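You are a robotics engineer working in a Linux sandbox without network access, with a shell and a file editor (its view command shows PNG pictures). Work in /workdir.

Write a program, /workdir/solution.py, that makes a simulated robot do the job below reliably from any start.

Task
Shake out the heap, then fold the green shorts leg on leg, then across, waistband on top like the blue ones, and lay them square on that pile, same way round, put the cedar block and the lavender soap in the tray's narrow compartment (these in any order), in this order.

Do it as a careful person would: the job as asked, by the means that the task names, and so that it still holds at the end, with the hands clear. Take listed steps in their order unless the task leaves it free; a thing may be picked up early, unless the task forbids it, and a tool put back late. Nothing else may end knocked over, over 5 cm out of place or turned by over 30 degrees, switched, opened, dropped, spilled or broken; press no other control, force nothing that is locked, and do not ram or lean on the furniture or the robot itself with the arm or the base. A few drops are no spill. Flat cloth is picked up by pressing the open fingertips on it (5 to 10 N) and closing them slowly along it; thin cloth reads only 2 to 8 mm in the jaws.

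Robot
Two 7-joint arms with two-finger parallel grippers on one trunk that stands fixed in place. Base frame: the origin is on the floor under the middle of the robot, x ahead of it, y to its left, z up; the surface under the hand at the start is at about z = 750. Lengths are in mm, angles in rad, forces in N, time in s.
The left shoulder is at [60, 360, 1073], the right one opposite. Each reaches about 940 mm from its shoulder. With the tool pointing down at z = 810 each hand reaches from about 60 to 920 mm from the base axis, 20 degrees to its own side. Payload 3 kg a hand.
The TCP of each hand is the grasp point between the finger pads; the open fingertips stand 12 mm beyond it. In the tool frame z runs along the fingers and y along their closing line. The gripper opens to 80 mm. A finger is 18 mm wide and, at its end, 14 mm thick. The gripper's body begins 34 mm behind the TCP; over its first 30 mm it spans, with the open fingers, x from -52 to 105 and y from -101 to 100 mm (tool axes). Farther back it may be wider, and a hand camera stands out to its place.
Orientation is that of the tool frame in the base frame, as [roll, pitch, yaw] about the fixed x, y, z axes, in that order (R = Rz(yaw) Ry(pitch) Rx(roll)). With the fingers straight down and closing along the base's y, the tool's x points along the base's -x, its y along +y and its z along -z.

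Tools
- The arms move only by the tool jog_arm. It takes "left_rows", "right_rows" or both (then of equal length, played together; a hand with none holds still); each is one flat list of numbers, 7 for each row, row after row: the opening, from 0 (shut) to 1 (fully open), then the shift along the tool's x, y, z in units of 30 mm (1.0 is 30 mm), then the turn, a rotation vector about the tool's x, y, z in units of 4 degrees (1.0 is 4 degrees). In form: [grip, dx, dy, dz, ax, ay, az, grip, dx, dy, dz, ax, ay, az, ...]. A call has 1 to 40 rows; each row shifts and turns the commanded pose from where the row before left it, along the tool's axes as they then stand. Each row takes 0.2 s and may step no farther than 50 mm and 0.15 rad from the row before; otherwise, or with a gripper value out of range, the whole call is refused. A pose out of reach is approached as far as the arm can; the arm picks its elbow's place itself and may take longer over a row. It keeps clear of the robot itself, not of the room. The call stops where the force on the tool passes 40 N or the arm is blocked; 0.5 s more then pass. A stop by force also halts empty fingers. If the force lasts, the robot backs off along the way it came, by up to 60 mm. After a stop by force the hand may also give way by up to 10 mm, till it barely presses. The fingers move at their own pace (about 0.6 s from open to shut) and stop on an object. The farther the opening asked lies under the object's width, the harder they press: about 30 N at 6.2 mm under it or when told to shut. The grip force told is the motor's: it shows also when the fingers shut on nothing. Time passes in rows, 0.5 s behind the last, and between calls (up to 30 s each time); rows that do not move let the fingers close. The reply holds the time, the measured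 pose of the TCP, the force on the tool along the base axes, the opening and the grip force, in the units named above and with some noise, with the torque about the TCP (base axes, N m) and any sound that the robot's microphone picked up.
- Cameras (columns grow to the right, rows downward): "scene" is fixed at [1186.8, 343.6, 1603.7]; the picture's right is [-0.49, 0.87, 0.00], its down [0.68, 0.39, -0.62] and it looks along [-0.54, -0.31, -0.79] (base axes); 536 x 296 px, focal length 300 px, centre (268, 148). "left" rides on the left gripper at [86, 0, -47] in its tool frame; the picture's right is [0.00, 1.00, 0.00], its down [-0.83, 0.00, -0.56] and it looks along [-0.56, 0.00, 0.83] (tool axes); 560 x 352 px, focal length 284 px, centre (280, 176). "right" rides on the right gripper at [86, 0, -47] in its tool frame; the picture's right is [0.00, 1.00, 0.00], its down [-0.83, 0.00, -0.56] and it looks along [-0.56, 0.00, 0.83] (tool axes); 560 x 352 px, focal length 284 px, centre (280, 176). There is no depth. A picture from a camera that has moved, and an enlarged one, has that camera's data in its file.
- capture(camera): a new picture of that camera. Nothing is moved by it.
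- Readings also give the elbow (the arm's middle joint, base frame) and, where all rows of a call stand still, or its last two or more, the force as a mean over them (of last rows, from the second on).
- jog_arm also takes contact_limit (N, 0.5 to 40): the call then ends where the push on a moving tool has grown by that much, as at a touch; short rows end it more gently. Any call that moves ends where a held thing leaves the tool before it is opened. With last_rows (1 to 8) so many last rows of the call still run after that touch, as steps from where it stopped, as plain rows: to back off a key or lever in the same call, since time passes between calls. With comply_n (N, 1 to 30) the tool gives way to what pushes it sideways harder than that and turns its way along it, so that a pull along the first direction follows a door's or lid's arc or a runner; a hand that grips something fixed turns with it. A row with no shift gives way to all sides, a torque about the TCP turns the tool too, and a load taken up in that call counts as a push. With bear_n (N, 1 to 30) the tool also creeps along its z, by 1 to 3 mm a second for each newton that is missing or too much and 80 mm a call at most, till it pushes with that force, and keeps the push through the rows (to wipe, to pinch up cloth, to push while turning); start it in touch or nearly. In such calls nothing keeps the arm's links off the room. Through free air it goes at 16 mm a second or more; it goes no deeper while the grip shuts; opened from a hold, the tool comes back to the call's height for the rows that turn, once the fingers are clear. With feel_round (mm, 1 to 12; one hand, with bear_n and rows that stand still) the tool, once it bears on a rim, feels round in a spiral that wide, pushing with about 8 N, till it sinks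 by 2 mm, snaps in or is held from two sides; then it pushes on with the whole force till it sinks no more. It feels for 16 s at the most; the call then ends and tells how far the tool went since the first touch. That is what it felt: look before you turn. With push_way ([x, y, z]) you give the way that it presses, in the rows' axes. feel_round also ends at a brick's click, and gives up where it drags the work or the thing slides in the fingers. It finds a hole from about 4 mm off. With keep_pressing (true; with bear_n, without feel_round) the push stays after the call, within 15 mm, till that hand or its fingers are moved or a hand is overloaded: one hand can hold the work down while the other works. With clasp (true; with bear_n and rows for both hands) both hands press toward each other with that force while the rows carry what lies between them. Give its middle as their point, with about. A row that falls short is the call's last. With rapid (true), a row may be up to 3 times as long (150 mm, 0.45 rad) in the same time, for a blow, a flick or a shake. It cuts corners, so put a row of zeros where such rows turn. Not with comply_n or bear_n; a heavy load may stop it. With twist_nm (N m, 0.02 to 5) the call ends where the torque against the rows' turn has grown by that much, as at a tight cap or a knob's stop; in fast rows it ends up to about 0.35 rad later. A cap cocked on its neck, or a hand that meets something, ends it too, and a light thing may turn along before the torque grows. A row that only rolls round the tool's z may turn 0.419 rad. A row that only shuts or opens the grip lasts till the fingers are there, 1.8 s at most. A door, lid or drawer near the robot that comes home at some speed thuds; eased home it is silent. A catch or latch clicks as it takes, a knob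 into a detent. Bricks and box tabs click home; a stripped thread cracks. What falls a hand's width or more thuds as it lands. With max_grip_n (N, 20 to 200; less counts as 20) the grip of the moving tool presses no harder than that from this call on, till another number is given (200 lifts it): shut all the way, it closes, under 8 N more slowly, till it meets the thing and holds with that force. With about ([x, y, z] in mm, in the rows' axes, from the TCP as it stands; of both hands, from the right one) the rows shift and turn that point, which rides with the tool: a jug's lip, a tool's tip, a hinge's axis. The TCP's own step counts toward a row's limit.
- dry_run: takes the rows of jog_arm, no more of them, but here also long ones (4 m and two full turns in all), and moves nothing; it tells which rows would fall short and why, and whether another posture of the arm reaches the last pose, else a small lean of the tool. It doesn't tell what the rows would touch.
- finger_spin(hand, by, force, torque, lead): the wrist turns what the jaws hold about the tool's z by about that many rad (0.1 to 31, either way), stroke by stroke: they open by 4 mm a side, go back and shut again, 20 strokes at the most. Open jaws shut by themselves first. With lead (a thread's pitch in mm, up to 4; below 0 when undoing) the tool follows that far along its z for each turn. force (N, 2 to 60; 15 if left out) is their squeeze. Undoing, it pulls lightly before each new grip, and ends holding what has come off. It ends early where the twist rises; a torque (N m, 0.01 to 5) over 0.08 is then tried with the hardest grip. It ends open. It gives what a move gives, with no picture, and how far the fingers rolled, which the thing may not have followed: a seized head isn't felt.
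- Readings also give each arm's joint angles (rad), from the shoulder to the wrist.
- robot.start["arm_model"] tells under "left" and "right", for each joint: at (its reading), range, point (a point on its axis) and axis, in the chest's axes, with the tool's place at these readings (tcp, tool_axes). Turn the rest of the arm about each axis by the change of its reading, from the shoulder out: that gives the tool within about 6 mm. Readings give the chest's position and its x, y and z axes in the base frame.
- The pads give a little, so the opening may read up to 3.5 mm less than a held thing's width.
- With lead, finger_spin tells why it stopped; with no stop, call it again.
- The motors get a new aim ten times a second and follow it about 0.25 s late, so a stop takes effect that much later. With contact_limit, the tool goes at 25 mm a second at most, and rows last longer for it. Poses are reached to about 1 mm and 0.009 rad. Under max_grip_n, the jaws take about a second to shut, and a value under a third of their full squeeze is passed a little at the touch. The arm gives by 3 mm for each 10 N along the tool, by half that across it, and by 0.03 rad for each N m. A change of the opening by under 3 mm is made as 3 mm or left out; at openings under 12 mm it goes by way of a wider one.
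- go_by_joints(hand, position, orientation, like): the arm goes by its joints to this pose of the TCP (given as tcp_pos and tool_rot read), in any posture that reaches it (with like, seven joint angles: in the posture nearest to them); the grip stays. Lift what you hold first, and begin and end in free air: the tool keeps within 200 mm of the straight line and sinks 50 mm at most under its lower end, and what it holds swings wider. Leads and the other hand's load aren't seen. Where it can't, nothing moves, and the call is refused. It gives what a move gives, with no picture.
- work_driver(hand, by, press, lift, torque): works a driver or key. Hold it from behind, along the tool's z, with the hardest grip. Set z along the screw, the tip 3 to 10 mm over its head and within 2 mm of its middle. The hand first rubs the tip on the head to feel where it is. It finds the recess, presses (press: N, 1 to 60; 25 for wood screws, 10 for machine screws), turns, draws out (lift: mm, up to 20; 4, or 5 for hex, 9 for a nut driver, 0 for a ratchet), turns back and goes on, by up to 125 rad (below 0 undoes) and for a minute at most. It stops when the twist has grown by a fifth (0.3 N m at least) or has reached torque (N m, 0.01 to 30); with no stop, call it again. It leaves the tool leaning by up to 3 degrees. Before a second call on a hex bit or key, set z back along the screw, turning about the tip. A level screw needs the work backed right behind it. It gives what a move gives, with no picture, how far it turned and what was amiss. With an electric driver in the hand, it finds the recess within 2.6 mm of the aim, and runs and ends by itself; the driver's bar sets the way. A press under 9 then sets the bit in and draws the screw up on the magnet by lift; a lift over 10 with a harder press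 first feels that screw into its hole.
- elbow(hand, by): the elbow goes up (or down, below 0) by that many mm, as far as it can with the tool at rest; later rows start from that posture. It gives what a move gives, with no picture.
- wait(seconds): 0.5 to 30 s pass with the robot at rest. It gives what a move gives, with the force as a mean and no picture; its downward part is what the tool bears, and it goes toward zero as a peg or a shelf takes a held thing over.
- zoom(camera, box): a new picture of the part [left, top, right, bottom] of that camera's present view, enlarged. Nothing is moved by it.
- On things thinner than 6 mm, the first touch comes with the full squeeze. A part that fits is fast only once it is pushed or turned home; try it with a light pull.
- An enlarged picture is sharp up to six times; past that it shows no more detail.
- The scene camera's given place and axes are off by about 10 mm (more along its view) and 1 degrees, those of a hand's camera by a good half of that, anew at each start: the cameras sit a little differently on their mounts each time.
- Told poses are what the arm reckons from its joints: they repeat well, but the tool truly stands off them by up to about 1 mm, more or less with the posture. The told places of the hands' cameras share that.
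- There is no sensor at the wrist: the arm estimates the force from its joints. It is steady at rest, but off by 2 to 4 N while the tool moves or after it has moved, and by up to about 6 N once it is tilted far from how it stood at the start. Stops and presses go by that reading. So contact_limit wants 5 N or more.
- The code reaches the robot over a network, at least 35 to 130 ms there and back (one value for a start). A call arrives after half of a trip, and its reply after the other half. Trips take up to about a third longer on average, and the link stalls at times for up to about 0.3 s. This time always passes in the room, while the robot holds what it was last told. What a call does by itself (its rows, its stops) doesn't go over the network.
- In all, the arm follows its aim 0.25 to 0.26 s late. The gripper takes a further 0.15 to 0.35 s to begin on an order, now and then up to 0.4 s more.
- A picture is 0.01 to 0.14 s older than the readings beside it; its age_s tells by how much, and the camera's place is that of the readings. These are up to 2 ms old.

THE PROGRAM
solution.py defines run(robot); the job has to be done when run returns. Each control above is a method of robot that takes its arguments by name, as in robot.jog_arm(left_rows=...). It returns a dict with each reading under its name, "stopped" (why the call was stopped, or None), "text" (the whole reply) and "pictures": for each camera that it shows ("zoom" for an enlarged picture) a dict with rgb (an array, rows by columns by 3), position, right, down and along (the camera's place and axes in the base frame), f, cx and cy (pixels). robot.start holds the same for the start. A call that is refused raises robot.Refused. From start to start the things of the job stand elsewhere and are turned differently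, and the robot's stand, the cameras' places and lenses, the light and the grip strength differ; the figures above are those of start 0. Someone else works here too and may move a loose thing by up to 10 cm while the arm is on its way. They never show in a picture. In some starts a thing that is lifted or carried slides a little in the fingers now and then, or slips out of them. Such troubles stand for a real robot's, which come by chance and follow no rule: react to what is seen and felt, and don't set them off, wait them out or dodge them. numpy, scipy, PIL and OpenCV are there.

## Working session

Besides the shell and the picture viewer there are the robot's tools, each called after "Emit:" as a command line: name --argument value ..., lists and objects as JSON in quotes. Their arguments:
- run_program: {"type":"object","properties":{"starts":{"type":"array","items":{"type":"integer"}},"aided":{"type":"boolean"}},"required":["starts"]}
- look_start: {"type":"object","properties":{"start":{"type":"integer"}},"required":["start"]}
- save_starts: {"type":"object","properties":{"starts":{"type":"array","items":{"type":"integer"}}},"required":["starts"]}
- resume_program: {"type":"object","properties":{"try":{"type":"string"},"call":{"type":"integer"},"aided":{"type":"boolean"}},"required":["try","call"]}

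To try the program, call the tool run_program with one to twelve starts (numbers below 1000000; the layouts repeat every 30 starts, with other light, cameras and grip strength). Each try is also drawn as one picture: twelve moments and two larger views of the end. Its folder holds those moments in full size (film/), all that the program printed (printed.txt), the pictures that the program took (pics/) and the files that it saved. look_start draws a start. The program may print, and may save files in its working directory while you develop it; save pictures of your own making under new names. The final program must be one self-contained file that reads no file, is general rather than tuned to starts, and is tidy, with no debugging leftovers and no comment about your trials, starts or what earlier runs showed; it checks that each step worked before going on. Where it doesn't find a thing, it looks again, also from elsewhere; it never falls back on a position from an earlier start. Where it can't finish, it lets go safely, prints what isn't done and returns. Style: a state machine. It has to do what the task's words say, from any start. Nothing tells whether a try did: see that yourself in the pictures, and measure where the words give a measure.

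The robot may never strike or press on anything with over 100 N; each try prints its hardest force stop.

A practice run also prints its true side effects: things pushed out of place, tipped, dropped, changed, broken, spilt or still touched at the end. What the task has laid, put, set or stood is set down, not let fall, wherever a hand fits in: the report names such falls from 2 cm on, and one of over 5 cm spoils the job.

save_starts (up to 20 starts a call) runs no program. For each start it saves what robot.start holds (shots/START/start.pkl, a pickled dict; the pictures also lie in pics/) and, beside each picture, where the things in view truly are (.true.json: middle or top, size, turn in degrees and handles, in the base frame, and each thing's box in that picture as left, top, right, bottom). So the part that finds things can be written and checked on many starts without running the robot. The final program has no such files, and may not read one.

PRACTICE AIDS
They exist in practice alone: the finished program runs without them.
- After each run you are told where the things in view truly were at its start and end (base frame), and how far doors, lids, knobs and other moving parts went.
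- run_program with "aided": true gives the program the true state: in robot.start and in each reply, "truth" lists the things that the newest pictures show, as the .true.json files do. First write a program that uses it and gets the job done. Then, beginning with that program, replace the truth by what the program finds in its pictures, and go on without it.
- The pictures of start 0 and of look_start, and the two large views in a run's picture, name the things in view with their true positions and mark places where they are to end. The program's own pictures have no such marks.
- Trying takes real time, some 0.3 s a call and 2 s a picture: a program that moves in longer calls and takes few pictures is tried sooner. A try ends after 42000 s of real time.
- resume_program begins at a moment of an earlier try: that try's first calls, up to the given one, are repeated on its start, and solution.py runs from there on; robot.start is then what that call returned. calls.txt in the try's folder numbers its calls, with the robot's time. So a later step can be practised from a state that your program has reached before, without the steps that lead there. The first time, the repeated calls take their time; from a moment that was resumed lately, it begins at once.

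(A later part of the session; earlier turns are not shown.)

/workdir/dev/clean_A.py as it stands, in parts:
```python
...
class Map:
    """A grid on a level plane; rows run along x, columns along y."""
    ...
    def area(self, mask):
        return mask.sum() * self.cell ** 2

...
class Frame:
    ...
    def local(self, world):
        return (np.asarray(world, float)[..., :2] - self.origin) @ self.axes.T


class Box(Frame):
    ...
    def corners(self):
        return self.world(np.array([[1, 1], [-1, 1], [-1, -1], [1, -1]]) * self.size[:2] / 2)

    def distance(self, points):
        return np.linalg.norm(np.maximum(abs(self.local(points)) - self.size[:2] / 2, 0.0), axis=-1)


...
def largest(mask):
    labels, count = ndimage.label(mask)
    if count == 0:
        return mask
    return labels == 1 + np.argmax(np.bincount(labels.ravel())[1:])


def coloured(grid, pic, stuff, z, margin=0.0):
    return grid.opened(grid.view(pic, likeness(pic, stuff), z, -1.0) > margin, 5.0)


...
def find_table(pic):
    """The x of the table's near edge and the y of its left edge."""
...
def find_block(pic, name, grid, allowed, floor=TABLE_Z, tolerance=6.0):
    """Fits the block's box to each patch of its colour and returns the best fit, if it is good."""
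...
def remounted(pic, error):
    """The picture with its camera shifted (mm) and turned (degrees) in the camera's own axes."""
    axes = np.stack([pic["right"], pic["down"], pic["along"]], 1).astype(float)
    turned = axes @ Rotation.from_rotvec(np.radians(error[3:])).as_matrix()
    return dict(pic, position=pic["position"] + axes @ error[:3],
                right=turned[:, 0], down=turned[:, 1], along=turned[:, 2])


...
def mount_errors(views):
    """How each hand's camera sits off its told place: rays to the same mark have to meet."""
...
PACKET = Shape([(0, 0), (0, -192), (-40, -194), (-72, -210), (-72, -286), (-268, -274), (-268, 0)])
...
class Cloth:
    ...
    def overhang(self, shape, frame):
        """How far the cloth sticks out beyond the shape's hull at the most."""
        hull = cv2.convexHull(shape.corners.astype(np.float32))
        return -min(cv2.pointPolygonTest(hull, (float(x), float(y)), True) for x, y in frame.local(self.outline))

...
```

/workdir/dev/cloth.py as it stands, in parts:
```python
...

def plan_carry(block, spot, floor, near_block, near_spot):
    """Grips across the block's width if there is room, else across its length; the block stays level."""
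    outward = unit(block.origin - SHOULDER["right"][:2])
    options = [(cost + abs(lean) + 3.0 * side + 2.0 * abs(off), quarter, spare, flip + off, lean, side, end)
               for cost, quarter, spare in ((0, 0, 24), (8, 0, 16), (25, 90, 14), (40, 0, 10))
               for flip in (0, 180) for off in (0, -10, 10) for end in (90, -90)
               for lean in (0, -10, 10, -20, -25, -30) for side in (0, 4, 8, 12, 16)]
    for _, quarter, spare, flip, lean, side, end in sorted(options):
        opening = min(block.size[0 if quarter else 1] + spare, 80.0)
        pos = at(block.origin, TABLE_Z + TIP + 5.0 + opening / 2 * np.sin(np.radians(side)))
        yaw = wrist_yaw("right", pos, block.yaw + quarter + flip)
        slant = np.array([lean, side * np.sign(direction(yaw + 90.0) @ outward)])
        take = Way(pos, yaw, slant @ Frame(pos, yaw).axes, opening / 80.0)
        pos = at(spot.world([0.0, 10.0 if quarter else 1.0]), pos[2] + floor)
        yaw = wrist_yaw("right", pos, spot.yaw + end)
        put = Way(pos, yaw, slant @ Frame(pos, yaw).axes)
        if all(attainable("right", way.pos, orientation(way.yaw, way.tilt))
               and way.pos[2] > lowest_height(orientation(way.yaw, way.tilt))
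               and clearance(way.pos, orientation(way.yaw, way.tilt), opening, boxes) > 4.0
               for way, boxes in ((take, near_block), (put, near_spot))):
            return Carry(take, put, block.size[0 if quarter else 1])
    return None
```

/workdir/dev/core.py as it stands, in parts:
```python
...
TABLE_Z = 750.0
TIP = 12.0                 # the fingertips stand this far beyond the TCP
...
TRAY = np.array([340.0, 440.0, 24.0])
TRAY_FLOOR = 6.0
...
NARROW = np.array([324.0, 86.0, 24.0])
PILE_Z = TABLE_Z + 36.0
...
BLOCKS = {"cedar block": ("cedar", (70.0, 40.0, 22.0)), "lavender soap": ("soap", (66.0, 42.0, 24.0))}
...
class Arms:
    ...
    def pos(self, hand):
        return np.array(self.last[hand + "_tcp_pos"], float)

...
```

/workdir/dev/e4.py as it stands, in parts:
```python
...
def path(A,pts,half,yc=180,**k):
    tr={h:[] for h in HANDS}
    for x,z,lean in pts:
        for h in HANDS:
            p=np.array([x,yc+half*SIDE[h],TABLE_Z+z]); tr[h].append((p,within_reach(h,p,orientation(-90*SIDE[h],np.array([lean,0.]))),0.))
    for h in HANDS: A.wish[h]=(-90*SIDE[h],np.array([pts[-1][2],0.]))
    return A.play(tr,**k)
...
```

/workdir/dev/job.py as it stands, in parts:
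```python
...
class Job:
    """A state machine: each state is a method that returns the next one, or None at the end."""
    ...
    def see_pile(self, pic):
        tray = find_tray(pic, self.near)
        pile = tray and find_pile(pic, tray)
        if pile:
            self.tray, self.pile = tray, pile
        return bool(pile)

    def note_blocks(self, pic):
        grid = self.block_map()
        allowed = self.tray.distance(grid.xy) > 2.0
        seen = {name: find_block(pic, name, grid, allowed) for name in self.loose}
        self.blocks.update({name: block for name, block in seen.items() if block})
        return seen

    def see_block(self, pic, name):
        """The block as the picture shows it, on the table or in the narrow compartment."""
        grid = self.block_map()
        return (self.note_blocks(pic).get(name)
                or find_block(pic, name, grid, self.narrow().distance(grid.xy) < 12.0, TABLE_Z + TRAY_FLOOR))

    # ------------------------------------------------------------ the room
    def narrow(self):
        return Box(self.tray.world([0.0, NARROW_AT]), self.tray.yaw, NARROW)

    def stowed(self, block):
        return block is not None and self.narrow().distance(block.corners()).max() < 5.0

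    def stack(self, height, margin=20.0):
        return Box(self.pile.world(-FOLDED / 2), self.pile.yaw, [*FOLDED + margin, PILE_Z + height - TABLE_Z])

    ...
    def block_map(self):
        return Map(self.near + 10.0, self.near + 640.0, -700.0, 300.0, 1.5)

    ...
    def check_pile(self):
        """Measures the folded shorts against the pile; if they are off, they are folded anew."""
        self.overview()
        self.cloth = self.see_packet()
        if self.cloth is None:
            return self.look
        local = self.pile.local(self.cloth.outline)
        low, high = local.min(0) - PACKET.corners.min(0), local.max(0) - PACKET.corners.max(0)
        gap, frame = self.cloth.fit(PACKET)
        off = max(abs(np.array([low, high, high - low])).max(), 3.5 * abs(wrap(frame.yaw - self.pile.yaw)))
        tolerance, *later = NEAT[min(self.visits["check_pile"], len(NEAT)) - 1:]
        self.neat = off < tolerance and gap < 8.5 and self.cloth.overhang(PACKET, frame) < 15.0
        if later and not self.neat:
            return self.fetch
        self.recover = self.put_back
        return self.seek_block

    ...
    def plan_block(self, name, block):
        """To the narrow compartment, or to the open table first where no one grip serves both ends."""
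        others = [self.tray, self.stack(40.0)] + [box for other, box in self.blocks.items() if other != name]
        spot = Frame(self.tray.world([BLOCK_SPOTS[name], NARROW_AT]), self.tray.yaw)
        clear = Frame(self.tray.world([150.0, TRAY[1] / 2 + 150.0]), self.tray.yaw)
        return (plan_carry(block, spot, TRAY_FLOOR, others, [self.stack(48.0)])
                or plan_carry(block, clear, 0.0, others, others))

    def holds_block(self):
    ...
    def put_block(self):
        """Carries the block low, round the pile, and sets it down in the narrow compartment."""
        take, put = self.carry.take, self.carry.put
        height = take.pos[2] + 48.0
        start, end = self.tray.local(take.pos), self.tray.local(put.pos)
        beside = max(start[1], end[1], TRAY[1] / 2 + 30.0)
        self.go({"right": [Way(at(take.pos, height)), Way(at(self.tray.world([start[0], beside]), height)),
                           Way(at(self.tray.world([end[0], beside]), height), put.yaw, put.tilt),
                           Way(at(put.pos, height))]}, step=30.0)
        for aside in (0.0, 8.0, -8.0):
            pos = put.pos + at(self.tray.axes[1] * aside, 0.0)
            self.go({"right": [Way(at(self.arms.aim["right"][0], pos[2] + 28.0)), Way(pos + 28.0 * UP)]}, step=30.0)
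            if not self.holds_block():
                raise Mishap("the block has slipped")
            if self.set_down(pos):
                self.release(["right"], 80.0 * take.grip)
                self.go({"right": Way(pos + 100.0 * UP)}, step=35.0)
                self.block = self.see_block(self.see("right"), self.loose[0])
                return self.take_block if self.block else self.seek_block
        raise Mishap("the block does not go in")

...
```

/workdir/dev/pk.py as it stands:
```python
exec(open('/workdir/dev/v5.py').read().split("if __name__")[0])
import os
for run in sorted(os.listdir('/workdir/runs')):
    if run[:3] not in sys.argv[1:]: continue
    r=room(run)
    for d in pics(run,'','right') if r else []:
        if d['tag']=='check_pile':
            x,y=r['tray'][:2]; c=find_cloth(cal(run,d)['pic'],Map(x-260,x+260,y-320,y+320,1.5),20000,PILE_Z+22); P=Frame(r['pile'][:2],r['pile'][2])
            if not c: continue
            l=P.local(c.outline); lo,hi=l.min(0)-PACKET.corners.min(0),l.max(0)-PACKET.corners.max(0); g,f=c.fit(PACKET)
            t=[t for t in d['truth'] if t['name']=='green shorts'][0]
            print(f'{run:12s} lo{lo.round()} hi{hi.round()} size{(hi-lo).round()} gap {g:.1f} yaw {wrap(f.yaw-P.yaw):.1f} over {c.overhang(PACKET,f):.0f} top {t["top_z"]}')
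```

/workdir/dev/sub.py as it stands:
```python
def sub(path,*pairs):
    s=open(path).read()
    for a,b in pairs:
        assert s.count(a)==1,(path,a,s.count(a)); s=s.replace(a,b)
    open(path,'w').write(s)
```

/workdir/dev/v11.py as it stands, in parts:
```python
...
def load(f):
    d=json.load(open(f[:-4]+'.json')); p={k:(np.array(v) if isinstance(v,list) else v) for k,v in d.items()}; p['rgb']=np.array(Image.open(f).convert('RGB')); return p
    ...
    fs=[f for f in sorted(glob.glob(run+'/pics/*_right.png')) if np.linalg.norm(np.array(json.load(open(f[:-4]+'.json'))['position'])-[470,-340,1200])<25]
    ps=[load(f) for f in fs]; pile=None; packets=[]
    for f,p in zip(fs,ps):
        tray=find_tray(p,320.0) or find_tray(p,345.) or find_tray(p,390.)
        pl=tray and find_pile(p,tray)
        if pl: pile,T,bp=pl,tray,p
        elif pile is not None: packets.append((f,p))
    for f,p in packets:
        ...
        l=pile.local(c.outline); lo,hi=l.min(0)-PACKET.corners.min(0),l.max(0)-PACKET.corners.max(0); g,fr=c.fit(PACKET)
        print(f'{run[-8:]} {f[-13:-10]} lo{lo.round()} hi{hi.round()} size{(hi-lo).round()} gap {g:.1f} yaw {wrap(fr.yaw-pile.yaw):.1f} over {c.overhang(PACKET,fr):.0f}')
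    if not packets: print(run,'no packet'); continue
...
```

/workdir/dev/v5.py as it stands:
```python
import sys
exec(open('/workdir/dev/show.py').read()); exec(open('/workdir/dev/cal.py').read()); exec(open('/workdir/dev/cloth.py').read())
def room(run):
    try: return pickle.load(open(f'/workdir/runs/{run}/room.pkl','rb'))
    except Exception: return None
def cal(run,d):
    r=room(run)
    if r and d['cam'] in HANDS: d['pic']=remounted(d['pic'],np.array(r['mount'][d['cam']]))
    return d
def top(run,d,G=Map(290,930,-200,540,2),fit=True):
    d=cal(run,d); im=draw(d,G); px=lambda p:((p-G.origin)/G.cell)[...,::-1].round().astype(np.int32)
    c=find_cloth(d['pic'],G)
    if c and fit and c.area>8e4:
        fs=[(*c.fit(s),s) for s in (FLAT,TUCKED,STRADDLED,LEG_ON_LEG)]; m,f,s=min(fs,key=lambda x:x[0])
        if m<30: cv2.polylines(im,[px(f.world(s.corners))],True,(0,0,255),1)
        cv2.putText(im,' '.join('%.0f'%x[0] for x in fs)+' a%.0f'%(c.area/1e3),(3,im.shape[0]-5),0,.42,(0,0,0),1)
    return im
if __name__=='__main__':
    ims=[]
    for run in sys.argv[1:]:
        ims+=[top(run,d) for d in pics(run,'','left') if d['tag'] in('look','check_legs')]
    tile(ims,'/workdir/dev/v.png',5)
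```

View /tmp/b.png

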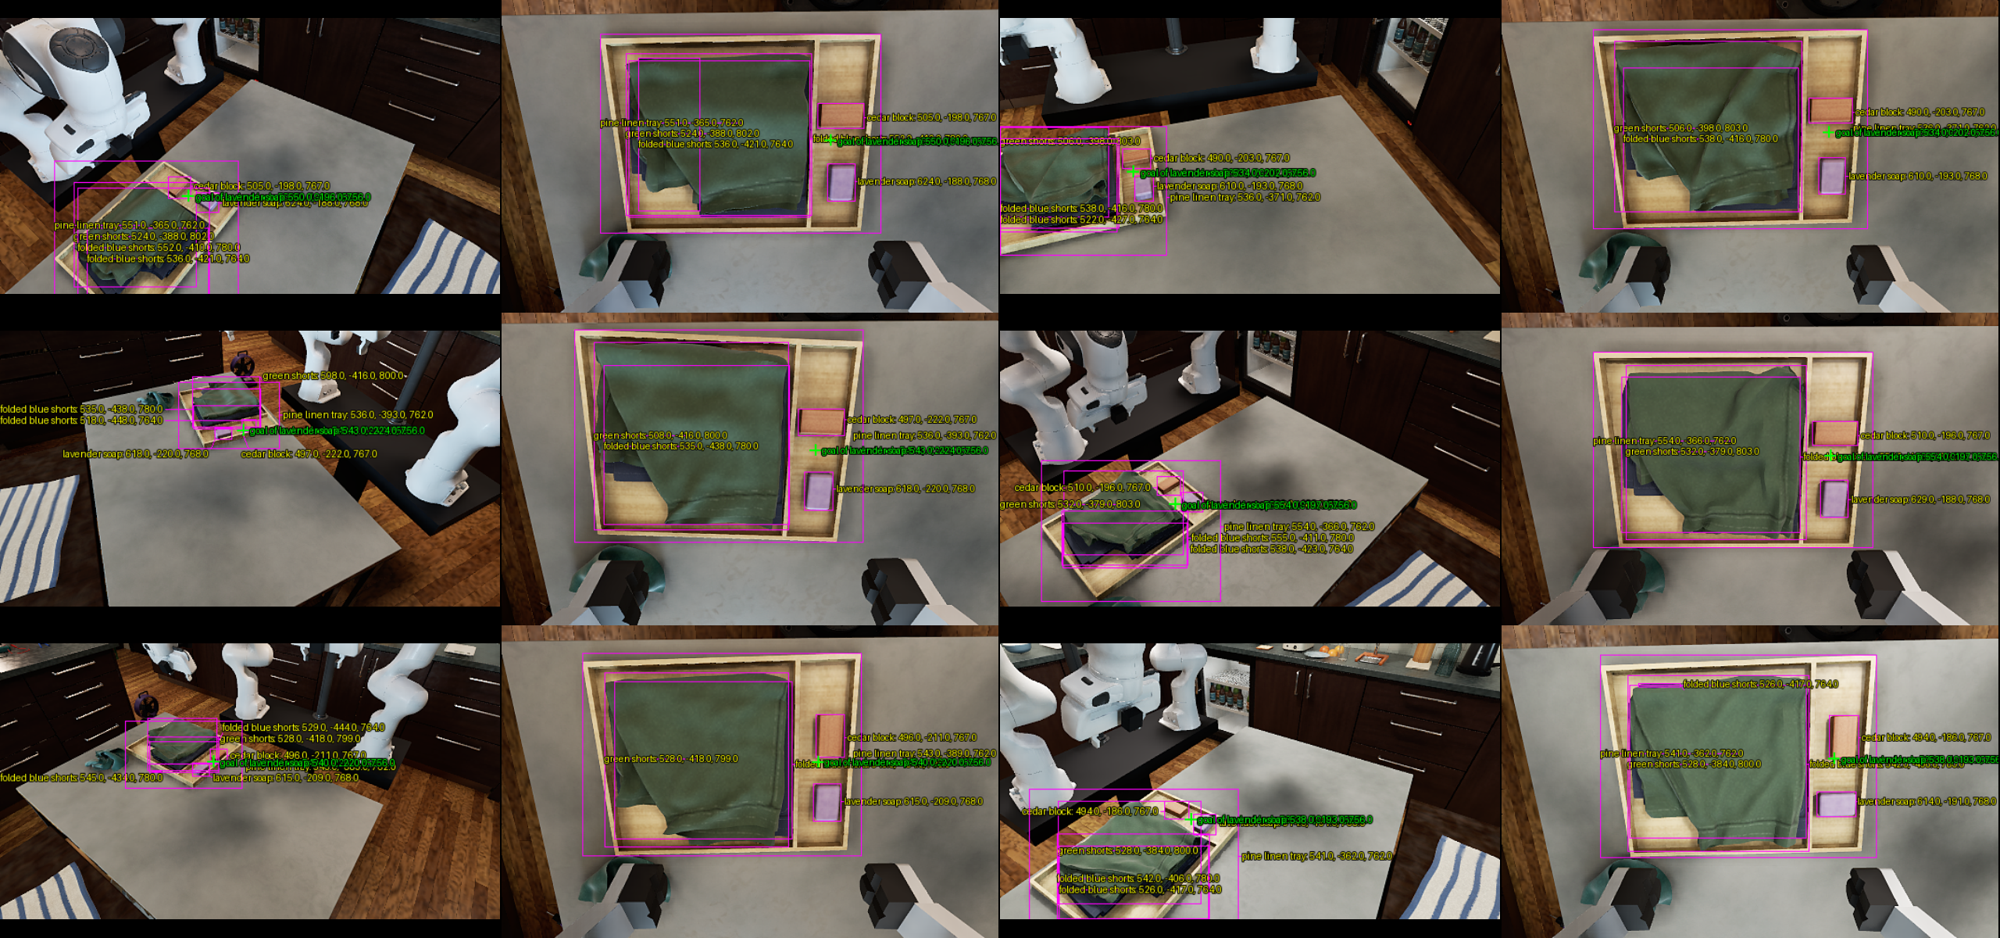

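```bash
cd /workdir; python3 - <<'E'
s=open('dev/v11.py').read()
s=s.replace("    ps=[load(f) for f in fs]; pile=None; packets=[]\n","""    cache=f'/tmp/mount_{os.path.basename(run)}.npy'
    if not os.path.exists(cache):
        first=[f for f in sorted(glob.glob(run+'/pics/*.png')) if 'scene' not in f][:8]
        m=mount_errors([(f.split('_')[-1][:-4],load(f)) for f in first]); np.save(cache,np.array([m['left'],m['right']]))
    M=np.load(cache)[1]
    ps=[remounted(load(f),M) for f in fs]; pile=None; packets=[]
""")
s=s.replace("over {c.overhang(PACKET,fr):.0f}'","over {c.overhang(PACKET,fr):.0f} area {c.area/PACKET.area:.3f} blue {blue/PACKET.area:.3f}'")
s=s.replace("        if pl: pile,T,bp=pl,tray,p\n","""        if pl:
            pile,T,bp=pl,tray,p; G=Map(T.origin[0]-220,T.origin[0]+220,T.origin[1]-270,T.origin[1]+270,1); blue=G.area(ndimage.binary_fill_holes(largest(coloured(G,p,'blue',PILE_Z))))
""")
open('dev/v11.py','w').write(s)
E
time python3 dev/v11.py 032; python3 dev/pk.py 026 027 028 029 030 031 2>&1 | tail -70
```

```text
start120 151 lo[1. 3.] hi[ 6. -6.] size[ 5. -8.] gap 6.4 yaw -1.0 over 4 area 0.925 blue 1.001
start122 142 lo[ 2. 18.] hi[35. 41.] size[33. 23.] gap 7.5 yaw 2.4 over 32 area 1.027 blue 0.994
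start122 245 lo[-1.  5.] hi[-9. -8.] size[ -8. -13.] gap 9.9 yaw 1.9 over 16 area 0.936 blue 0.994
start122 341 lo[1. 4.] hi[ 6. -1.] size[ 5. -4.] gap 3.4 yaw 0.1 over 5 area 0.964 blue 0.994
start125 127 lo[-0.  4.] hi[ 3. -6.] size[  4. -10.] gap 6.5 yaw -0.9 over 3 area 0.944 blue 1.007
start127 127 lo[-8. -0.] hi[ 3. -4.] size[11. -4.] gap 4.7 yaw -0.7 over 5 area 0.993 blue 0.992
start129 127 lo[-12. -13.] hi[ -1. -10.] size[11.  2.] gap 4.4 yaw -1.4 over 7 area 0.960 blue 0.991
start131 217 lo[  3. -10.] hi[16. -9.] size[13.  1.] gap 5.0 yaw -4.0 over 6 area 0.956 blue 1.013
start131 329 lo[-4.  1.] hi[ 9. -7.] size[14. -9.] gap 5.3 yaw 2.6 over 9 area 0.972 blue 1.013
start134 302 lo[-1. -6.] hi[  8. -11.] size[ 9. -5.] gap 5.0 yaw -0.8 over 5 area 0.952 blue 0.986
start136 130 lo[-0. 11.] hi[-20.   2.] size[-19.  -9.] gap 9.9 yaw 2.4 over -1 area 0.863 blue 0.994
start136 237 lo[1. 2.] hi[-14.  -4.] size[-14.  -6.] gap 8.3 yaw 4.3 over 2 area 0.897 blue 0.994
start138 131 lo[-2.  6.] hi[12. -3.] size[13. -9.] gap 5.6 yaw 0.2 over 8 area 0.977 blue 1.015
start141 118 lo[ 8. -8.] hi[34. 71.] size[27. 79.] gap 14.3 yaw 10.2 over 37 area 1.067 blue 1.000
start141 207 lo[-14.  -1.] hi[-10.  -4.] size[ 4. -3.] gap 5.2 yaw 2.9 over 8 area 0.948 blue 1.000
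start143 128 lo[6. 0.] hi[19. -7.] size[12. -7.] gap 4.7 yaw 2.0 over 7 area 0.947 blue 0.999
start143 227 lo[4. 0.] hi[ 10. -14.] size[  6. -14.] gap 7.1 yaw -0.2 over 8 area 0.950 blue 0.999
start146 168 lo[-1.  5.] hi[26. -7.] size[ 28. -12.] gap 6.2 yaw -5.1 over 14 area 0.965 blue 0.994
start146 326 lo[-18.   5.] hi[-20.  -1.] size[-2. -6.] gap 5.8 yaw 3.3 over 4 area 0.943 blue 0.994
start146 433 lo[-4. 10.] hi[ 2. -1.] size[  6. -10.] gap 7.2 yaw -2.4 over 7 area 0.913 blue 0.994
026_start61  lo[-15.   6.] hi[-8.  2.] size[ 6. -4.] gap 3.8 yaw -0.3 over 4 top 842.0
026_start62  lo[-4. 11.] hi[3. 1.] size[  8. -10.] gap 6.7 yaw 0.8 over 7 top 840.0
026_start63  lo[-6. 10.] hi[-1.  1.] size[ 5. -9.] gap 7.0 yaw 1.0 over 4 top 832.0
026_start63  lo[-3.  3.] hi[17. -8.] size[ 21. -11.] gap 6.4 yaw -1.0 over 18 top 830.0
026_start65  lo[-9. 10.] hi[1. 5.] size[10. -6.] gap 7.5 yaw -0.3 over 17 top 839.0
026_start65  lo[-3. 13.] hi[10.  1.] size[ 13. -12.] gap 7.1 yaw -1.6 over 8 top 835.0
026_start69  lo[-6.  9.] hi[4. 2.] size[ 9. -8.] gap 4.5 yaw 0.8 over 7 top 831.0
026_start72  lo[-13.   4.] hi[-10.   0.] size[ 2. -4.] gap 4.8 yaw 0.2 over 3 top 835.0
026_start74  lo[-12.   6.] hi[3. 1.] size[15. -5.] gap 3.7 yaw 0.9 over 8 top 837.0
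026_start77  lo[-20.  12.] hi[-20.  -0.] size[ -1. -12.] gap 7.7 yaw -1.1 over 2 top 833.0
026_start77  lo[-10.  12.] hi[-8.  1.] size[  2. -10.] gap 7.5 yaw 1.8 over 4 top 828.0
026_start79  lo[ 2. -2.] hi[11. -2.] size[9. 0.] gap 6.7 yaw -3.5 over 4 top 824.0
026_start83  lo[-2.  9.] hi[ 7. -3.] size[  9. -13.] gap 6.8 yaw -0.5 over 7 top 838.0
026_start87  lo[-1.  2.] hi[-4.  0.] size[-4. -2.] gap 5.4 yaw 2.6 over 12 top 835.0
031_start107 lo[-16.  -6.] hi[-8. -2.] size[8. 4.] gap 3.2 yaw -0.6 over 6 top 830.0
031_start113 lo[-9. -5.] hi[ 36. -10.] size[46. -5.] gap 7.1 yaw 82.7 over 10 top 831.0
031_start113 lo[-2.  5.] hi[13. -3.] size[15. -8.] gap 5.9 yaw -6.2 over 8 top 843.0
031_start41  lo[-6. -0.] hi[18. -3.] size[24. -3.] gap 9.2 yaw -12.5 over 21 top 842.0
031_start41  lo[-6.  2.] hi[13. -9.] size[ 20. -11.] gap 7.6 yaw 88.6 over 4 top 828.0
031_start43  lo[-0. -2.] hi[ 6. -7.] size[ 6. -6.] gap 6.5 yaw -3.9 over 4 top 829.0
031_start45  lo[1. 7.] hi[ 7. -2.] size[ 6. -9.] gap 3.8 yaw -0.5 over 4 top 822.0
031_start48  lo[-0. -4.] hi[ 10. -13.] size[10. -9.] gap 8.2 yaw -8.7 over 2 top 839.0
031_start48  lo[ 3. -8.] hi[ 32. -11.] size[29. -3.] gap 7.8 yaw -12.2 over 8 top 833.0
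031_start48  lo[ 4. -9.] hi[20. -9.] size[16.  0.] gap 3.4 yaw -2.6 over 8 top 827.0
031_start50  lo[-11.  -8.] hi[ 7. -7.] size[18.  1.] gap 5.5 yaw -6.2 over 3 top 838.0
031_start50  lo[-5. -4.] hi[  1. -10.] size[ 6. -6.] gap 9.7 yaw -8.4 over 6 top 835.0
031_start52  lo[-6. -4.] hi[20. -3.] size[26.  0.] gap 9.6 yaw 89.1 over 11 top 839.0
031_start52  lo[  5. -15.] hi[ 36. -11.] size[31.  4.] gap 8.0 yaw 85.1 over 13 top 843.0
031_start54  lo[-2. -2.] hi[ 34. -14.] size[ 36. -12.] gap 9.1 yaw 86.1 over 10 top 831.0
031_start54  lo[-3. -9.] hi[ 21. -14.] size[24. -6.] gap 9.6 yaw -9.6 over 8 top 828.0
031_start90  lo[-4.  2.] hi[ 3. -1.] size[ 7. -3.] gap 3.8 yaw 0.7 over 4 top 829.0
031_start92  lo[ 1. 10.] hi[22.  3.] size[20. -8.] gap 9.2 yaw -8.2 over 5 top 839.0
031_start92  lo[-5. 10.] hi[8. 4.] size[13. -6.] gap 5.8 yaw -3.1 over 5 top 827.0
031_start93  lo[-5.  1.] hi[ 24. -10.] size[ 29. -11.] gap 9.3 yaw -14.7 over 10 top 841.0
031_start93  lo[-5. -7.] hi[24. -8.] size[29. -2.] gap 7.3 yaw -11.9 over 11 top 840.0
real	0m38.279s
user	0m31.805s
sys	0m7.352s
```

```bash
cd /workdir; cat dev/b.sh dev/mk.sh dev/dbg2.py dev/e12.py dev/e12m.py dev/sub.py; cat dev/d.sh
```

```text
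#!/bin/bash
cd /workdir; dev/mk.sh dev/core.py dev/vis.py dev/cal.py dev/cloth.py dev/job.py dev/dbg.py dev/dbg2.py "$@"
#!/bin/bash
cd /workdir; cat "$@" > solution.py; python3 -m py_compile solution.py

def note(*a):
    with np.printoptions(precision=1,suppress=True):
        dlog('  #',*[round(float(x),2) if isinstance(x,float) else x for x in a])
LIMIT=1e9; STOP=lambda job,name:False
def _step(self,state):
    name=state.__name__; self.arms.tag='check_legs' if name=='look' and self.lays[-1]=='legs' else name
    if STOP(self,name): return None
    if self.arms.last.get('clock',0)>LIMIT and name in('look','fetch'): dlog('TIME'); return self.finish
    try: r=state()
    except (Mishap,ValueError,self.arms.robot.Refused) as m:
        note('MISHAP',name,m); r=self.recover
    if name in('look','check_legs') and r: note('->',r.__name__,self.hold if r.__name__ in('take_corners',) else '',self.lays[-3:],self.cloth and self.cloth.area)
    if name=='check_pile' and self.cloth:
        l=self.pile.local(self.cloth.outline); note('packet',l.min(0),l.max(0),self.cloth.area,self.neat)
    if name=='survey' and self.pile:
        room=dict(mount={h:self.mount[h].round(3).tolist() for h in HANDS},near=float(self.near),left=float(self.left),tray=[*self.tray.origin.round(1).tolist(),round(float(self.tray.yaw),2)],pile=[*self.pile.origin.round(1).tolist(),round(float(self.pile.yaw),2)],blocks={n:[*b.origin.round(1).tolist(),round(float(b.yaw),1)] for n,b in self.blocks.items()})
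        dlog('ROOM',room); _pickle.dump(room,open('room.pkl','wb'))
    if name=='put_block': note('put',self.block and self.tray.local(self.block.origin))
    return r
Job.step=_step
def _from(self,state):
    while state:
        self.visits[state.__name__]+=1; state=self.step(state)
Job.run_from=_from
_fit=Cloth.fit
def _fitted(self,shape):
    g,f=_fit(self,shape); note('fit',[k for k,v in globals().items() if v is shape][0],g,f.origin,f.yaw); return g,f
Cloth.fit=_fitted
_hl=hanging_length
def hanging_length(*a):
    r=_hl(*a); note('length',r); return r
_pb=Job.plan_block
def _planned(self,name,block):
    r=_pb(self,name,block); note('carry',name,block.origin,block.yaw,r and r.__dict__); return r
Job.plan_block=_planned
_aim=Job.aim
def _aimed(self,p):
    r=_aim(self,p); note('aim',*[x for h in p for x in (p[h].corner.tip,r[h].corner.tip)]); return r
Job.aim=_aimed
def furnish(job,room):
    job.mount={h:np.array(v) for h,v in room['mount'].items()}; job.near=room['near']; job.left=room['left']
    job.tray=Box(room['tray'][:2],room['tray'][2],TRAY); job.pile=Frame(room['pile'][:2],room['pile'][2])
    job.blocks={n:Box(b[:2],b[2],BLOCKS[n][1]) for n,b in room['blocks'].items()}; job.recover=job.let_go
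    _pickle.dump(room,open('room.pkl','wb'))
def snap(job,tag):
    old=getattr(job.arms,'tag',''); job.arms.tag=tag; job.arms.zoom('scene',[110,20,380,200]); job.arms.tag=old
Way.__repr__=lambda w:f'Way({np.round(w.pos)},{w.yaw:.0f},{np.round(w.tilt)},{w.grip})'
_reaches=Arms.reaches
def _reached(self,w):
    r=_reaches(self,w)
    if not r: note('GATE',[v[-1].pos for v in w.values()])
    return r
Arms.reaches=_reached
LIMIT=850

JOB=[]
def mock_setup(r):
    r.start['pictures']={'scene':r.start['pictures']['scene']}
    def poly():
        j=JOB[0]; t=j.arms.tag; n=j.visits['look']
        if j.tray is None: return None
        f=Frame([j.near+480,j.tray.corners()[:,1].max()+320],0)
        if t in('take_tail','change_hold'): return [[480,-20],[560,60],[600,330],[480,330],[430,80]],755
        if t=='shake_out': x,y=r.cmd['left'][0][:2]; return [[x-50,y],[x+50,y],[x+50,y],[x-50,y]],np.array([1460,1460,840,840])
        if t=='check_legs' or j.lays[-1]=='legs' and t=='look': return Frame([j.near+55,j.left-90],90).world(LEG_ON_LEG.corners),755
        if t in('check_pile',): return j.pile.world(PACKET.corners+(40*(j.visits['check_pile']==1),0)),800
        if t.endswith(('block','blocks')): return None
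        l=j.lays[-1]
        if l=='heap': return [[480,0],[680,30],[700,200],[520,230],[450,120]],755
        if l=='ends': return f.world([[0,250],[-30,0],[0,-250],[-330,-100],[-300,200]]),755
        if l=='hems': return Frame(f.world([-420,0]),180).world(STRADDLED.corners),755
        if l=='waist': return f.world(FLAT.corners),755
    r.poly=poly
    r.shut=lambda:JOB[0].carry.width if JOB[0].arms.tag.endswith('_block') else 4.
    jog=r.jog_arm
    def jog2(**k):
        out=jog(**k); j=JOB[0]
        if j.arms.tag=='put_block' and 'contact_limit' in k:
            for t in r.truth:
                if t['name']==j.loose[0]: t['centre']=list(r.cmd['right'][0]); t['yaw']=90.*(j.carry.width<50); t['foot_top_z']=[756,779]
        return out
    r.jog_arm=jog2
def run(robot):
    job=Job(robot); JOB[:]=[job]; job.run()
def sub(path,*pairs):
    s=open(path).read()
    for a,b in pairs:
        assert s.count(a)==1,(path,a,s.count(a)); s=s.replace(a,b)
    open(path,'w').write(s)
#!/bin/bash
t=$1; shift
for s in "$@"; do echo "== $s: $(grep -h '# ->\|MISHAP\|# length\|# packet\|OFF\|# fit\|GATE' /workdir/runs/${t}_start$s/log.txt | sed -E 's/ *# //; s/fit (..)[A-Z_]* ([0-9]+)\.?[0-9]* \[.*\] (-?[0-9]+).*/\1\2@\3/; s/-> ([a-z_]+) ([a-z]*) .*/>\1 \2;/; s/take_corners //; s/length ([0-9]+).*/len\1/; s/OFF.*/OFF/; s/GATE.*/GATE/' | tr '\n' ' ')"; done
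```

```bash
cd /workdir; cat dev/core.py
```

```text
"""Shakes out the green shorts, folds them onto the pile and puts the two blocks in the tray.

The shorts are passed from hold to hold (one tip, both ends, both hems, both ends of the waistband) till
they lie flat, lifted by their middle line so that leg falls on leg, lifted by the line of the cross fold,
and laid on the pile. A picture after each lay decides the next state. Lengths are in mm, headings in degrees.
"""
from collections import Counter
from contextlib import suppress

import cv2
import numpy as np
from scipy import ndimage, optimize
from scipy.spatial import cKDTree
from scipy.spatial.transform import Rotation

HANDS = ("left", "right")
SIDE = {"left": 1.0, "right": -1.0}
SHOULDER = {"left": np.array([60.0, 360.0, 1073.0]), "right": np.array([60.0, -360.0, 1073.0])}
TABLE_Z = 750.0
TIP = 12.0                 # the fingertips stand this far beyond the TCP
WRIST_BACK = 207.0         # from the TCP back to the wrist, along the tool
WRIST_OFFSET = 88.0        # from the tool's axis to the wrist's centre
WRIST_REACH = 695.0        # shoulder to wrist centre, with a margin
WRIST_NEAR = 275.0         # the same with the elbow folded
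CAMERA_AT = np.array([86.0, 0.0, -47.0])
CAMERA_AXES = np.array([[0.0, 1.0, 0.0], [-0.8268, 0.0, -0.5625], [-0.5625, 0.0, 0.8268]]).T
BODY = np.array([[x, y, -34.0] for x in (-52, 0, 45) for y in (-100, -50, 0, 50, 100)]
                + [[105.0, y, -34.0] for y in (-25, 25)])
UP = np.array([0.0, 0.0, 1.0])
UPRIGHT = np.zeros(2)
EASY_POSTURE = [0.0, 0.0, 0.0, 2.0, 0.0, 1.0, 0.0]
ROLL_RANGE = (-3.4, 1.85)  # of the last joint, with a margin

TRAY = np.array([340.0, 440.0, 24.0])
TRAY_FLOOR = 6.0
NARROW_AT = 169.0          # from the tray's middle to that of its narrow compartment
NARROW = np.array([324.0, 86.0, 24.0])
PILE_Z = TABLE_Z + 36.0
FOLDED = np.array([265.0, 285.0])
BLOCKS = {"cedar block": ("cedar", (70.0, 40.0, 22.0)), "lavender soap": ("soap", (66.0, 42.0, 24.0))}


# ---------------------------------------------------------------- geometry

def unit(v):
    v = np.asarray(v, float)
    return v / max(np.linalg.norm(v), 1e-9)


def heading(v):
    return float(np.degrees(np.arctan2(v[1], v[0])))


def direction(degrees):
    return np.array([np.cos(np.radians(degrees)), np.sin(np.radians(degrees))])


def wrap(degrees, period=360.0):
    return (degrees + period / 2) % period - period / 2


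def at(xy, z):
    return np.array([xy[0], xy[1], z], float)


def turn(axis, degrees):
    return Rotation.from_rotvec(unit(axis) * np.radians(degrees)).as_matrix()


def down(yaw):
    """Fingers down. At yaw 0 they close along y and the camera is on the robot's side."""
    return turn(UP, yaw) @ np.diag([-1.0, 1.0, -1.0])


def tip_toward(rot, way, degrees):
    """Swings the fingers toward a level direction."""
    return turn([way[1], -way[0], 0.0], degrees) @ rot


def wrist_state(hand, pos, rot):
    """Distance from the shoulder to the wrist's centre, and the roll of the last joint."""
    back = SHOULDER[hand] - (pos - WRIST_BACK * rot[:, 2])
    inward = unit(back - rot[:, 2] * (back @ rot[:, 2]))
    roll = np.degrees(np.arctan2(-np.cross(inward, rot[:, 0]) @ rot[:, 2], inward @ rot[:, 0]))
    return np.linalg.norm(back - WRIST_OFFSET * inward), wrap(SIDE[hand] * roll + 45.0) - 45.0


def within_reach(hand, pos, rot):
    """The orientation, leaned outward or inward just as far as it takes to reach the position."""
    outward = unit((pos - SHOULDER[hand])[:2])
    if wrist_state(hand, pos, rot)[0] < WRIST_NEAR:
        outward = -outward
    best = None
    for lean in np.arange(0.0, 71.0, 1.0):
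        leaned = tip_toward(rot, outward, lean)
        stretch = wrist_state(hand, pos, leaned)[0]
        excess = max(stretch - WRIST_REACH, WRIST_NEAR - stretch)
        if excess <= 0.0:
            return leaned
        if best is None or excess < best[0]:
            best = excess, leaned
    return best[1]


def lowest_height(rot):
    """How low the TCP may go with the gripper's body still well clear of the table."""
    return TABLE_Z + 14.0 - (BODY @ rot.T)[:, 2].min()


def camera_pose(eye, target, yaw):
    """Tool pose that puts a hand's camera at the eye, looking at the target."""
    along = unit(np.asarray(target, float) - eye)
    right = at(direction(yaw + 90.0), 0.0)
    right = unit(right - along * (right @ along))
    rot = np.stack([right, np.cross(along, right), along], 1) @ CAMERA_AXES.T
    rot = Rotation.from_matrix(rot).as_matrix()
    return np.asarray(eye, float) - rot @ CAMERA_AT, rot


def project(pic, points):
    rel = np.asarray(points, float) - pic["position"]
    depth = np.maximum(rel @ pic["along"], 1.0)
    return np.stack([pic["cx"] + pic["f"] * (rel @ pic["right"]) / depth,
                     pic["cy"] + pic["f"] * (rel @ pic["down"]) / depth], -1)


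def unproject(pic, pixels, z):
    pixels = np.asarray(pixels, float)
    ray = ((pixels[..., :1] - pic["cx"]) * pic["right"]
           + (pixels[..., 1:] - pic["cy"]) * pic["down"]) / pic["f"] + pic["along"]
    return pic["position"] + ray * ((z - pic["position"][2]) / ray[..., 2:])


# ---------------------------------------------------------------- the arms

class Way:
    """A waypoint of one hand. What is left out stays as it was."""

    def __init__(self, pos=None, yaw=None, tilt=None, grip=None):
        self.pos, self.yaw, self.tilt, self.grip = pos, yaw, tilt, grip


def tilt_toward(way, degrees):
    """A tilt: the level vector toward which the fingers swing, as long as the angle."""
    return unit(way[:2]) * degrees


def orientation(yaw, tilt):
    angle = np.linalg.norm(tilt)
    return tip_toward(down(yaw), tilt, angle) if angle > 1e-6 else down(yaw)


def yaw_and_tilt(hand, pos, rot):
    """Splits an orientation into a tilt and the yaw on the wrist's own side of its limits."""
    angle = np.degrees(np.arccos(np.clip(-rot[2, 2], -1.0, 1.0)))
    tilt = tilt_toward(rot[:2, 2], angle)
    upright = tip_toward(rot, tilt, -angle) if angle > 1e-6 else rot
    return wrist_yaw(hand, pos, heading(-upright[:2, 0])), tilt


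def wrist_yaw(hand, pos, yaw):
    middle = heading(pos - SHOULDER[hand]) - 45.0 * SIDE[hand]
    return middle + wrap(yaw - middle)


class Arms:
    """Both arms, moved through waypoints in the base frame."""

    def __init__(self, robot):
        self.robot = robot
        self.last = robot.start
        self.grip = {h: self.gap(h) / 80.0 if self.gap(h) > 15.0 else 0.0 for h in HANDS}
        self.grip = {h: min(g, 1.0) for h, g in self.grip.items()}
        self.aim = {h: (self.pos(h), self.rot(h)) for h in HANDS}
        self.wish = {h: yaw_and_tilt(h, *self.aim[h]) for h in HANDS}

    def pos(self, hand):
        return np.array(self.last[hand + "_tcp_pos"], float)

    def rot(self, hand):
        return Rotation.from_euler("xyz", self.last[hand + "_tool_rot"]).as_matrix()

    def gap(self, hand):
        return float(self.last[hand + "_finger_gap"])

    def force(self, hand):
        return np.array(self.last[hand + "_force"], float)

    def call(self, name, **arguments):
        reply = getattr(self.robot, name)(**arguments)
        if "left_tcp_pos" in reply:
            self.last = reply
        return reply

    def picture(self, camera):
        return self.call("capture", camera=camera)["pictures"][camera]

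    def jump(self, hand, pos, rot):
        """Goes to a pose by the joints, in the posture that leaves them most room."""
        with suppress(self.robot.Refused):
            self.call("go_by_joints", hand=hand, position=[float(v) for v in pos], like=EASY_POSTURE,
                      orientation=[float(v) for v in Rotation.from_matrix(rot).as_euler("xyz")])
            self.aim[hand] = self.pos(hand), self.rot(hand)
            self.wish[hand] = yaw_and_tilt(hand, *self.aim[hand])

    def wound_up(self, hand):
        """Over many moves the shoulder's joints wind up against each other."""
        joints = self.last[hand + "_joint angles"]
        return max(abs(joints[0]), abs(joints[2])) > 0.8

    def ease(self, hand):
        """Rolls the hand back if its last joint is near an end."""
        roll = self.last[hand + "_joint angles"][6]
        back = SIDE[hand] * np.sign(roll - np.clip(roll, *ROLL_RANGE))
        if back:
            pos, rot = self.aim[hand]
            self.play({hand: [(pos, rot @ turn(UP, back * angle), self.grip[hand]) for angle in (8, 16, 24, 32)]})
            self.wish[hand] = yaw_and_tilt(hand, *self.aim[hand])

    def rows(self, hand, track):
        pos, rot = self.aim[hand]
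        rows = []
        for next_pos, next_rot, grip in track:
            shift = rot.T @ (next_pos - pos) / 30.0
            spin = Rotation.from_matrix(rot.T @ next_rot).as_rotvec() / np.radians(4.0)
            rows += [float(v) for v in (grip, *shift, *spin)]
            pos, rot = next_pos, next_rot
        return rows

    def play(self, tracks, **options):
        """Plays tracks of (position, orientation, grip). True if all hands got to their ends."""
        length = len(next(iter(tracks.values())))
        for first in range(0, length, 40):
            parts = {h: track[first:first + 40] for h, track in tracks.items()}
            reply = self.call("jog_arm", **{h + "_rows": self.rows(h, p) for h, p in parts.items()},
                              **options)
            arrived = not reply["stopped"]
            for hand, part in parts.items():
                pos, rot, self.grip[hand] = part[-1]
                there = (np.linalg.norm(self.pos(hand) - pos) < 12.0
                         and Rotation.from_matrix(rot.T @ self.rot(hand)).magnitude() < 0.08)
                if there and not reply["stopped"] and "bear_n" not in options:
                    self.aim[hand] = pos, rot
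                else:
                    self.aim[hand] = self.pos(hand), self.rot(hand)
                    if not there and "bear_n" not in options:
                        self.wish[hand] = yaw_and_tilt(hand, *self.aim[hand])
                        arrived = False
            if not arrived:
                return False
        return True

    def plan(self, ways, step, spin):
        state = {h: (self.aim[h][0], *self.wish[h], self.grip[h]) for h in ways}
        tracks = {h: [] for h in ways}
        for leg in zip(*ways.values()):
            goal = {h: tuple(old if new is None else new for old, new in
                             zip(state[h], (w.pos, w.yaw, w.tilt, w.grip))) for h, w in zip(ways, leg)}
            before = {h: tracks[h][-1][1] if tracks[h] else self.aim[h][1] for h in ways}
            count = max(max(np.linalg.norm(np.asarray(goal[h][0]) - state[h][0]) / step,
                            np.hypot(goal[h][1] - state[h][1],
                                     np.linalg.norm(goal[h][2] - state[h][2])) / spin)
                        for h in ways)
            count = max(int(np.ceil(count - 1e-6)), 1)
            samples = {h: [self.sample(h, state[h], goal[h], (i + 1) / count) for i in range(count)]
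                       for h in ways}
            for i in range(count):
                swing = max(np.degrees(Rotation.from_matrix(before[h].T @ samples[h][i][1]).magnitude())
                            for h in ways)
                pieces = max(int(np.ceil(swing / (spin + 0.3))), 1)
                for h in ways:
                    start = tracks[h][-1][0] if tracks[h] else self.aim[h][0]
                    pos, rot, grip = samples[h][i]
                    twist = Rotation.from_matrix(before[h].T @ rot).as_rotvec()
                    tracks[h] += [(start + (pos - start) * t,
                                   before[h] @ Rotation.from_rotvec(twist * t).as_matrix(), grip)
                                  for t in np.arange(1, pieces + 1) / pieces]
                    before[h] = rot
            state = goal
        for h in ways:
            self.wish[h] = state[h][1], np.asarray(state[h][2], float)
        return tracks

    @staticmethod
    def sample(hand, start, goal, t):
        pos, yaw, tilt = (a + (np.asarray(b, float) - a) * t for a, b in zip(start[:3], goal[:3]))
        rot = within_reach(hand, pos, orientation(yaw, tilt))
        return at(pos, max(pos[2], lowest_height(rot))), rot, goal[3]

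    def reaches(self, ways):
        """Whether the hands can go through these waypoints together. Nothing moves."""
        wish = dict(self.wish)
        tracks = self.plan(ways, 100.0, 17.0)
        self.wish = wish
        reply = self.robot.dry_run(**{h + "_rows": self.rows(h, track[:40]) for h, track in tracks.items()})
        return not any(f"{hand} hand would fall short" in reply for hand in ways)

    def move(self, ways, step=48.0, hold=0, **options):
        """Moves the named hands together, each through its own list of waypoints."""
        ways = {h: w if isinstance(w, list) else [w] for h, w in ways.items()}
        longest = max(len(w) for w in ways.values())
        ways = {h: w + [Way()] * (longest - len(w)) for h, w in ways.items()}
        if step > 49.0:
            options["rapid"] = True
        tracks = self.plan(ways, step, 17.0 if step > 49.0 else 8.0)
        return self.play({h: t + t[-1:] * hold for h, t in tracks.items()}, **options)
```

```bash
cd /workdir; cp dev/job.py dev/job_032.py; cp dev/cloth.py dev/cloth_032.py; python3 - <<'E'
exec(open('dev/sub.py').read())
sub('dev/cloth.py',
 ("def plan_carry(block, spot, floor, near_block, near_spot):","def plan_carry(block, rise, spot, floor, near_block, near_spot):"),
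 ("TABLE_Z + TIP + 5.0 + opening / 2","TABLE_Z + rise + TIP + 5.0 + opening / 2"))
sub('dev/job.py',
 ('''        """The block as the picture shows it, on the table or in the narrow compartment."""
        grid = self.block_map()
        return (self.note_blocks(pic).get(name)
                or find_block(pic, name, grid, self.narrow().distance(grid.xy) < 12.0, TABLE_Z + TRAY_FLOOR))
''','''        """The block as the picture shows it: on the table, in the narrow compartment or on its wall."""
        grid = self.block_map()
        allowed = (self.tray.distance(grid.xy) > 0.0) | (self.narrow().distance(grid.xy) < 12.0)
        block = self.note_blocks(pic).get(name)
        if block and self.tray.distance(block.corners()).min() > 4.0:
            return block
        return find_block(pic, name, grid, allowed, TABLE_Z + TRAY_FLOOR) or block
'''),
 ('''        return (plan_carry(block, spot, TRAY_FLOOR, others, [self.stack(48.0)])
                or plan_carry(block, clear, 0.0, others, others))
''','''        # A block that leans on the tray's wall is gripped above the rim.
        for rise in (0.0, TRAY[2]):
            carry = (plan_carry(block, rise, spot, TRAY_FLOOR, others, [self.stack(48.0)])
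                     or plan_carry(block, rise, clear, 0.0, others, others))
            if carry:
                return carry
        return None
'''),
 ("TRAY[1] / 2 + 30.0)\n        self.go","TRAY[1] / 2 + 45.0)\n        self.go"),
 ("        self.neat = off < tolerance and gap < 8.5 and self.cloth.overhang(PACKET, frame) < 15.0\n",
  "        flat = gap < 8.5 and self.cloth.area > 0.92 * PACKET.area\n        self.neat = off < tolerance and flat and self.cloth.overhang(PACKET, frame) < 15.0\n"))
E
cat > dev/v12.py <<'E'
# how deep stowed blocks lie inside the compartment, in clean runs
import sys,glob,json,os,numpy as np,cv2,pickle,time
from PIL import Image
exec(''.join(open(f'/workdir/dev/{n}.py').read() for n in('core','vis','cal','cloth','job')))
def load(f):
    d=json.load(open(f[:-4]+'.json')); p={k:(np.array(v) if isinstance(v,list) else v) for k,v in d.items()}; p['rgb']=np.array(Image.open(f).convert('RGB')); return p
class R:
    class Refused(Exception): pass
    start=pickle.load(open('/workdir/shots/1/start.pkl','rb'))
for run in sorted(glob.glob(f'/workdir/runs/{sys.argv[1]}_start*')):
    if sys.argv[2:] and run.split('start')[-1] not in sys.argv[2:]: continue
    M=np.load(f'/tmp/mount_{os.path.basename(run)}.npy'); job=Job(R); job.mount=dict(left=M[0],right=M[1])
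    fs=[f for f in sorted(glob.glob(run+'/pics/*.png')) if 'scene' not in f]
    job.near,job.left=find_table(remounted(load(fs[6]),M[0])); last=0
    for i,f in enumerate(fs):
        if 'right' in f and np.linalg.norm(load(f)['position']-[470,-340,1200])<25: job.see_pile(remounted(load(f),M[1])); last=i
    out=[]
    for f in fs[last+1:last+10]:
        p=remounted(load(f),M[1])
        for n in BLOCKS:
            b=job.see_block(p,n)
            if b is None: continue
            l=job.narrow().local(b.corners()); depth=(abs(l)-NARROW[:2]/2).max()
            if depth<25:
                s=f'{f[-13:-10]}{n[0]}:{depth:.0f}'
                if not job.stowed(b):
                    t=time.time(); c=job.plan_block(n,b); s+=f'({job.narrow().local(b.origin).round()} {c and (c.take.pos.round(),round(c.take.yaw),c.take.tilt.round(),c.width)} {time.time()-t:.1f}s)'
                out.append(s)
    print(run[-8:],*out)
E
python3 dev/v12.py 032
```

```text
start120 175c:-7 177c:-7 191c:-6 191l:-12
start122 354c:-6 356c:-5 369c:-6 369l:-8 371c:-5 371l:-11
start125 142c:-6 156l:-13 158c:-7 158l:-12
start127 151c:-10 153c:-9 167c:-9 167l:-11 169c:-7 169l:-13
start129 142c:-3 144c:-6 158c:-7 158l:-12 160c:-5 160l:-12
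start131 342c:-13 344c:-13 356c:-12 356l:-7 358c:-14 358l:-7
start134 316c:-11 318c:-12 331c:-12 331l:-10 333c:-12 333l:-13
start136 251c:-7 253c:-7 266c:-6 266l:-13 268c:-7 268l:-13
start138 146c:-4 148c:-6 162c:-6 162l:7([72. 27.] None 1.4s) 164c:-5 164l:7([72. 27.] None 1.4s) 166c:-4 166l:6([72. 27.] None 1.3s) 168c:-4 168l:6([72. 27.] None 1.3s)
start141 221c:-5 223c:-8 236c:-6 236l:-14 239c:-4 239l:-12
start143 241c:-3 243c:-3 256c:-5 256l:-12 258c:-4 258l:-13
start146 446c:-6 448c:-5 461c:-6 461l:-11 463c:-5 463l:-13
```

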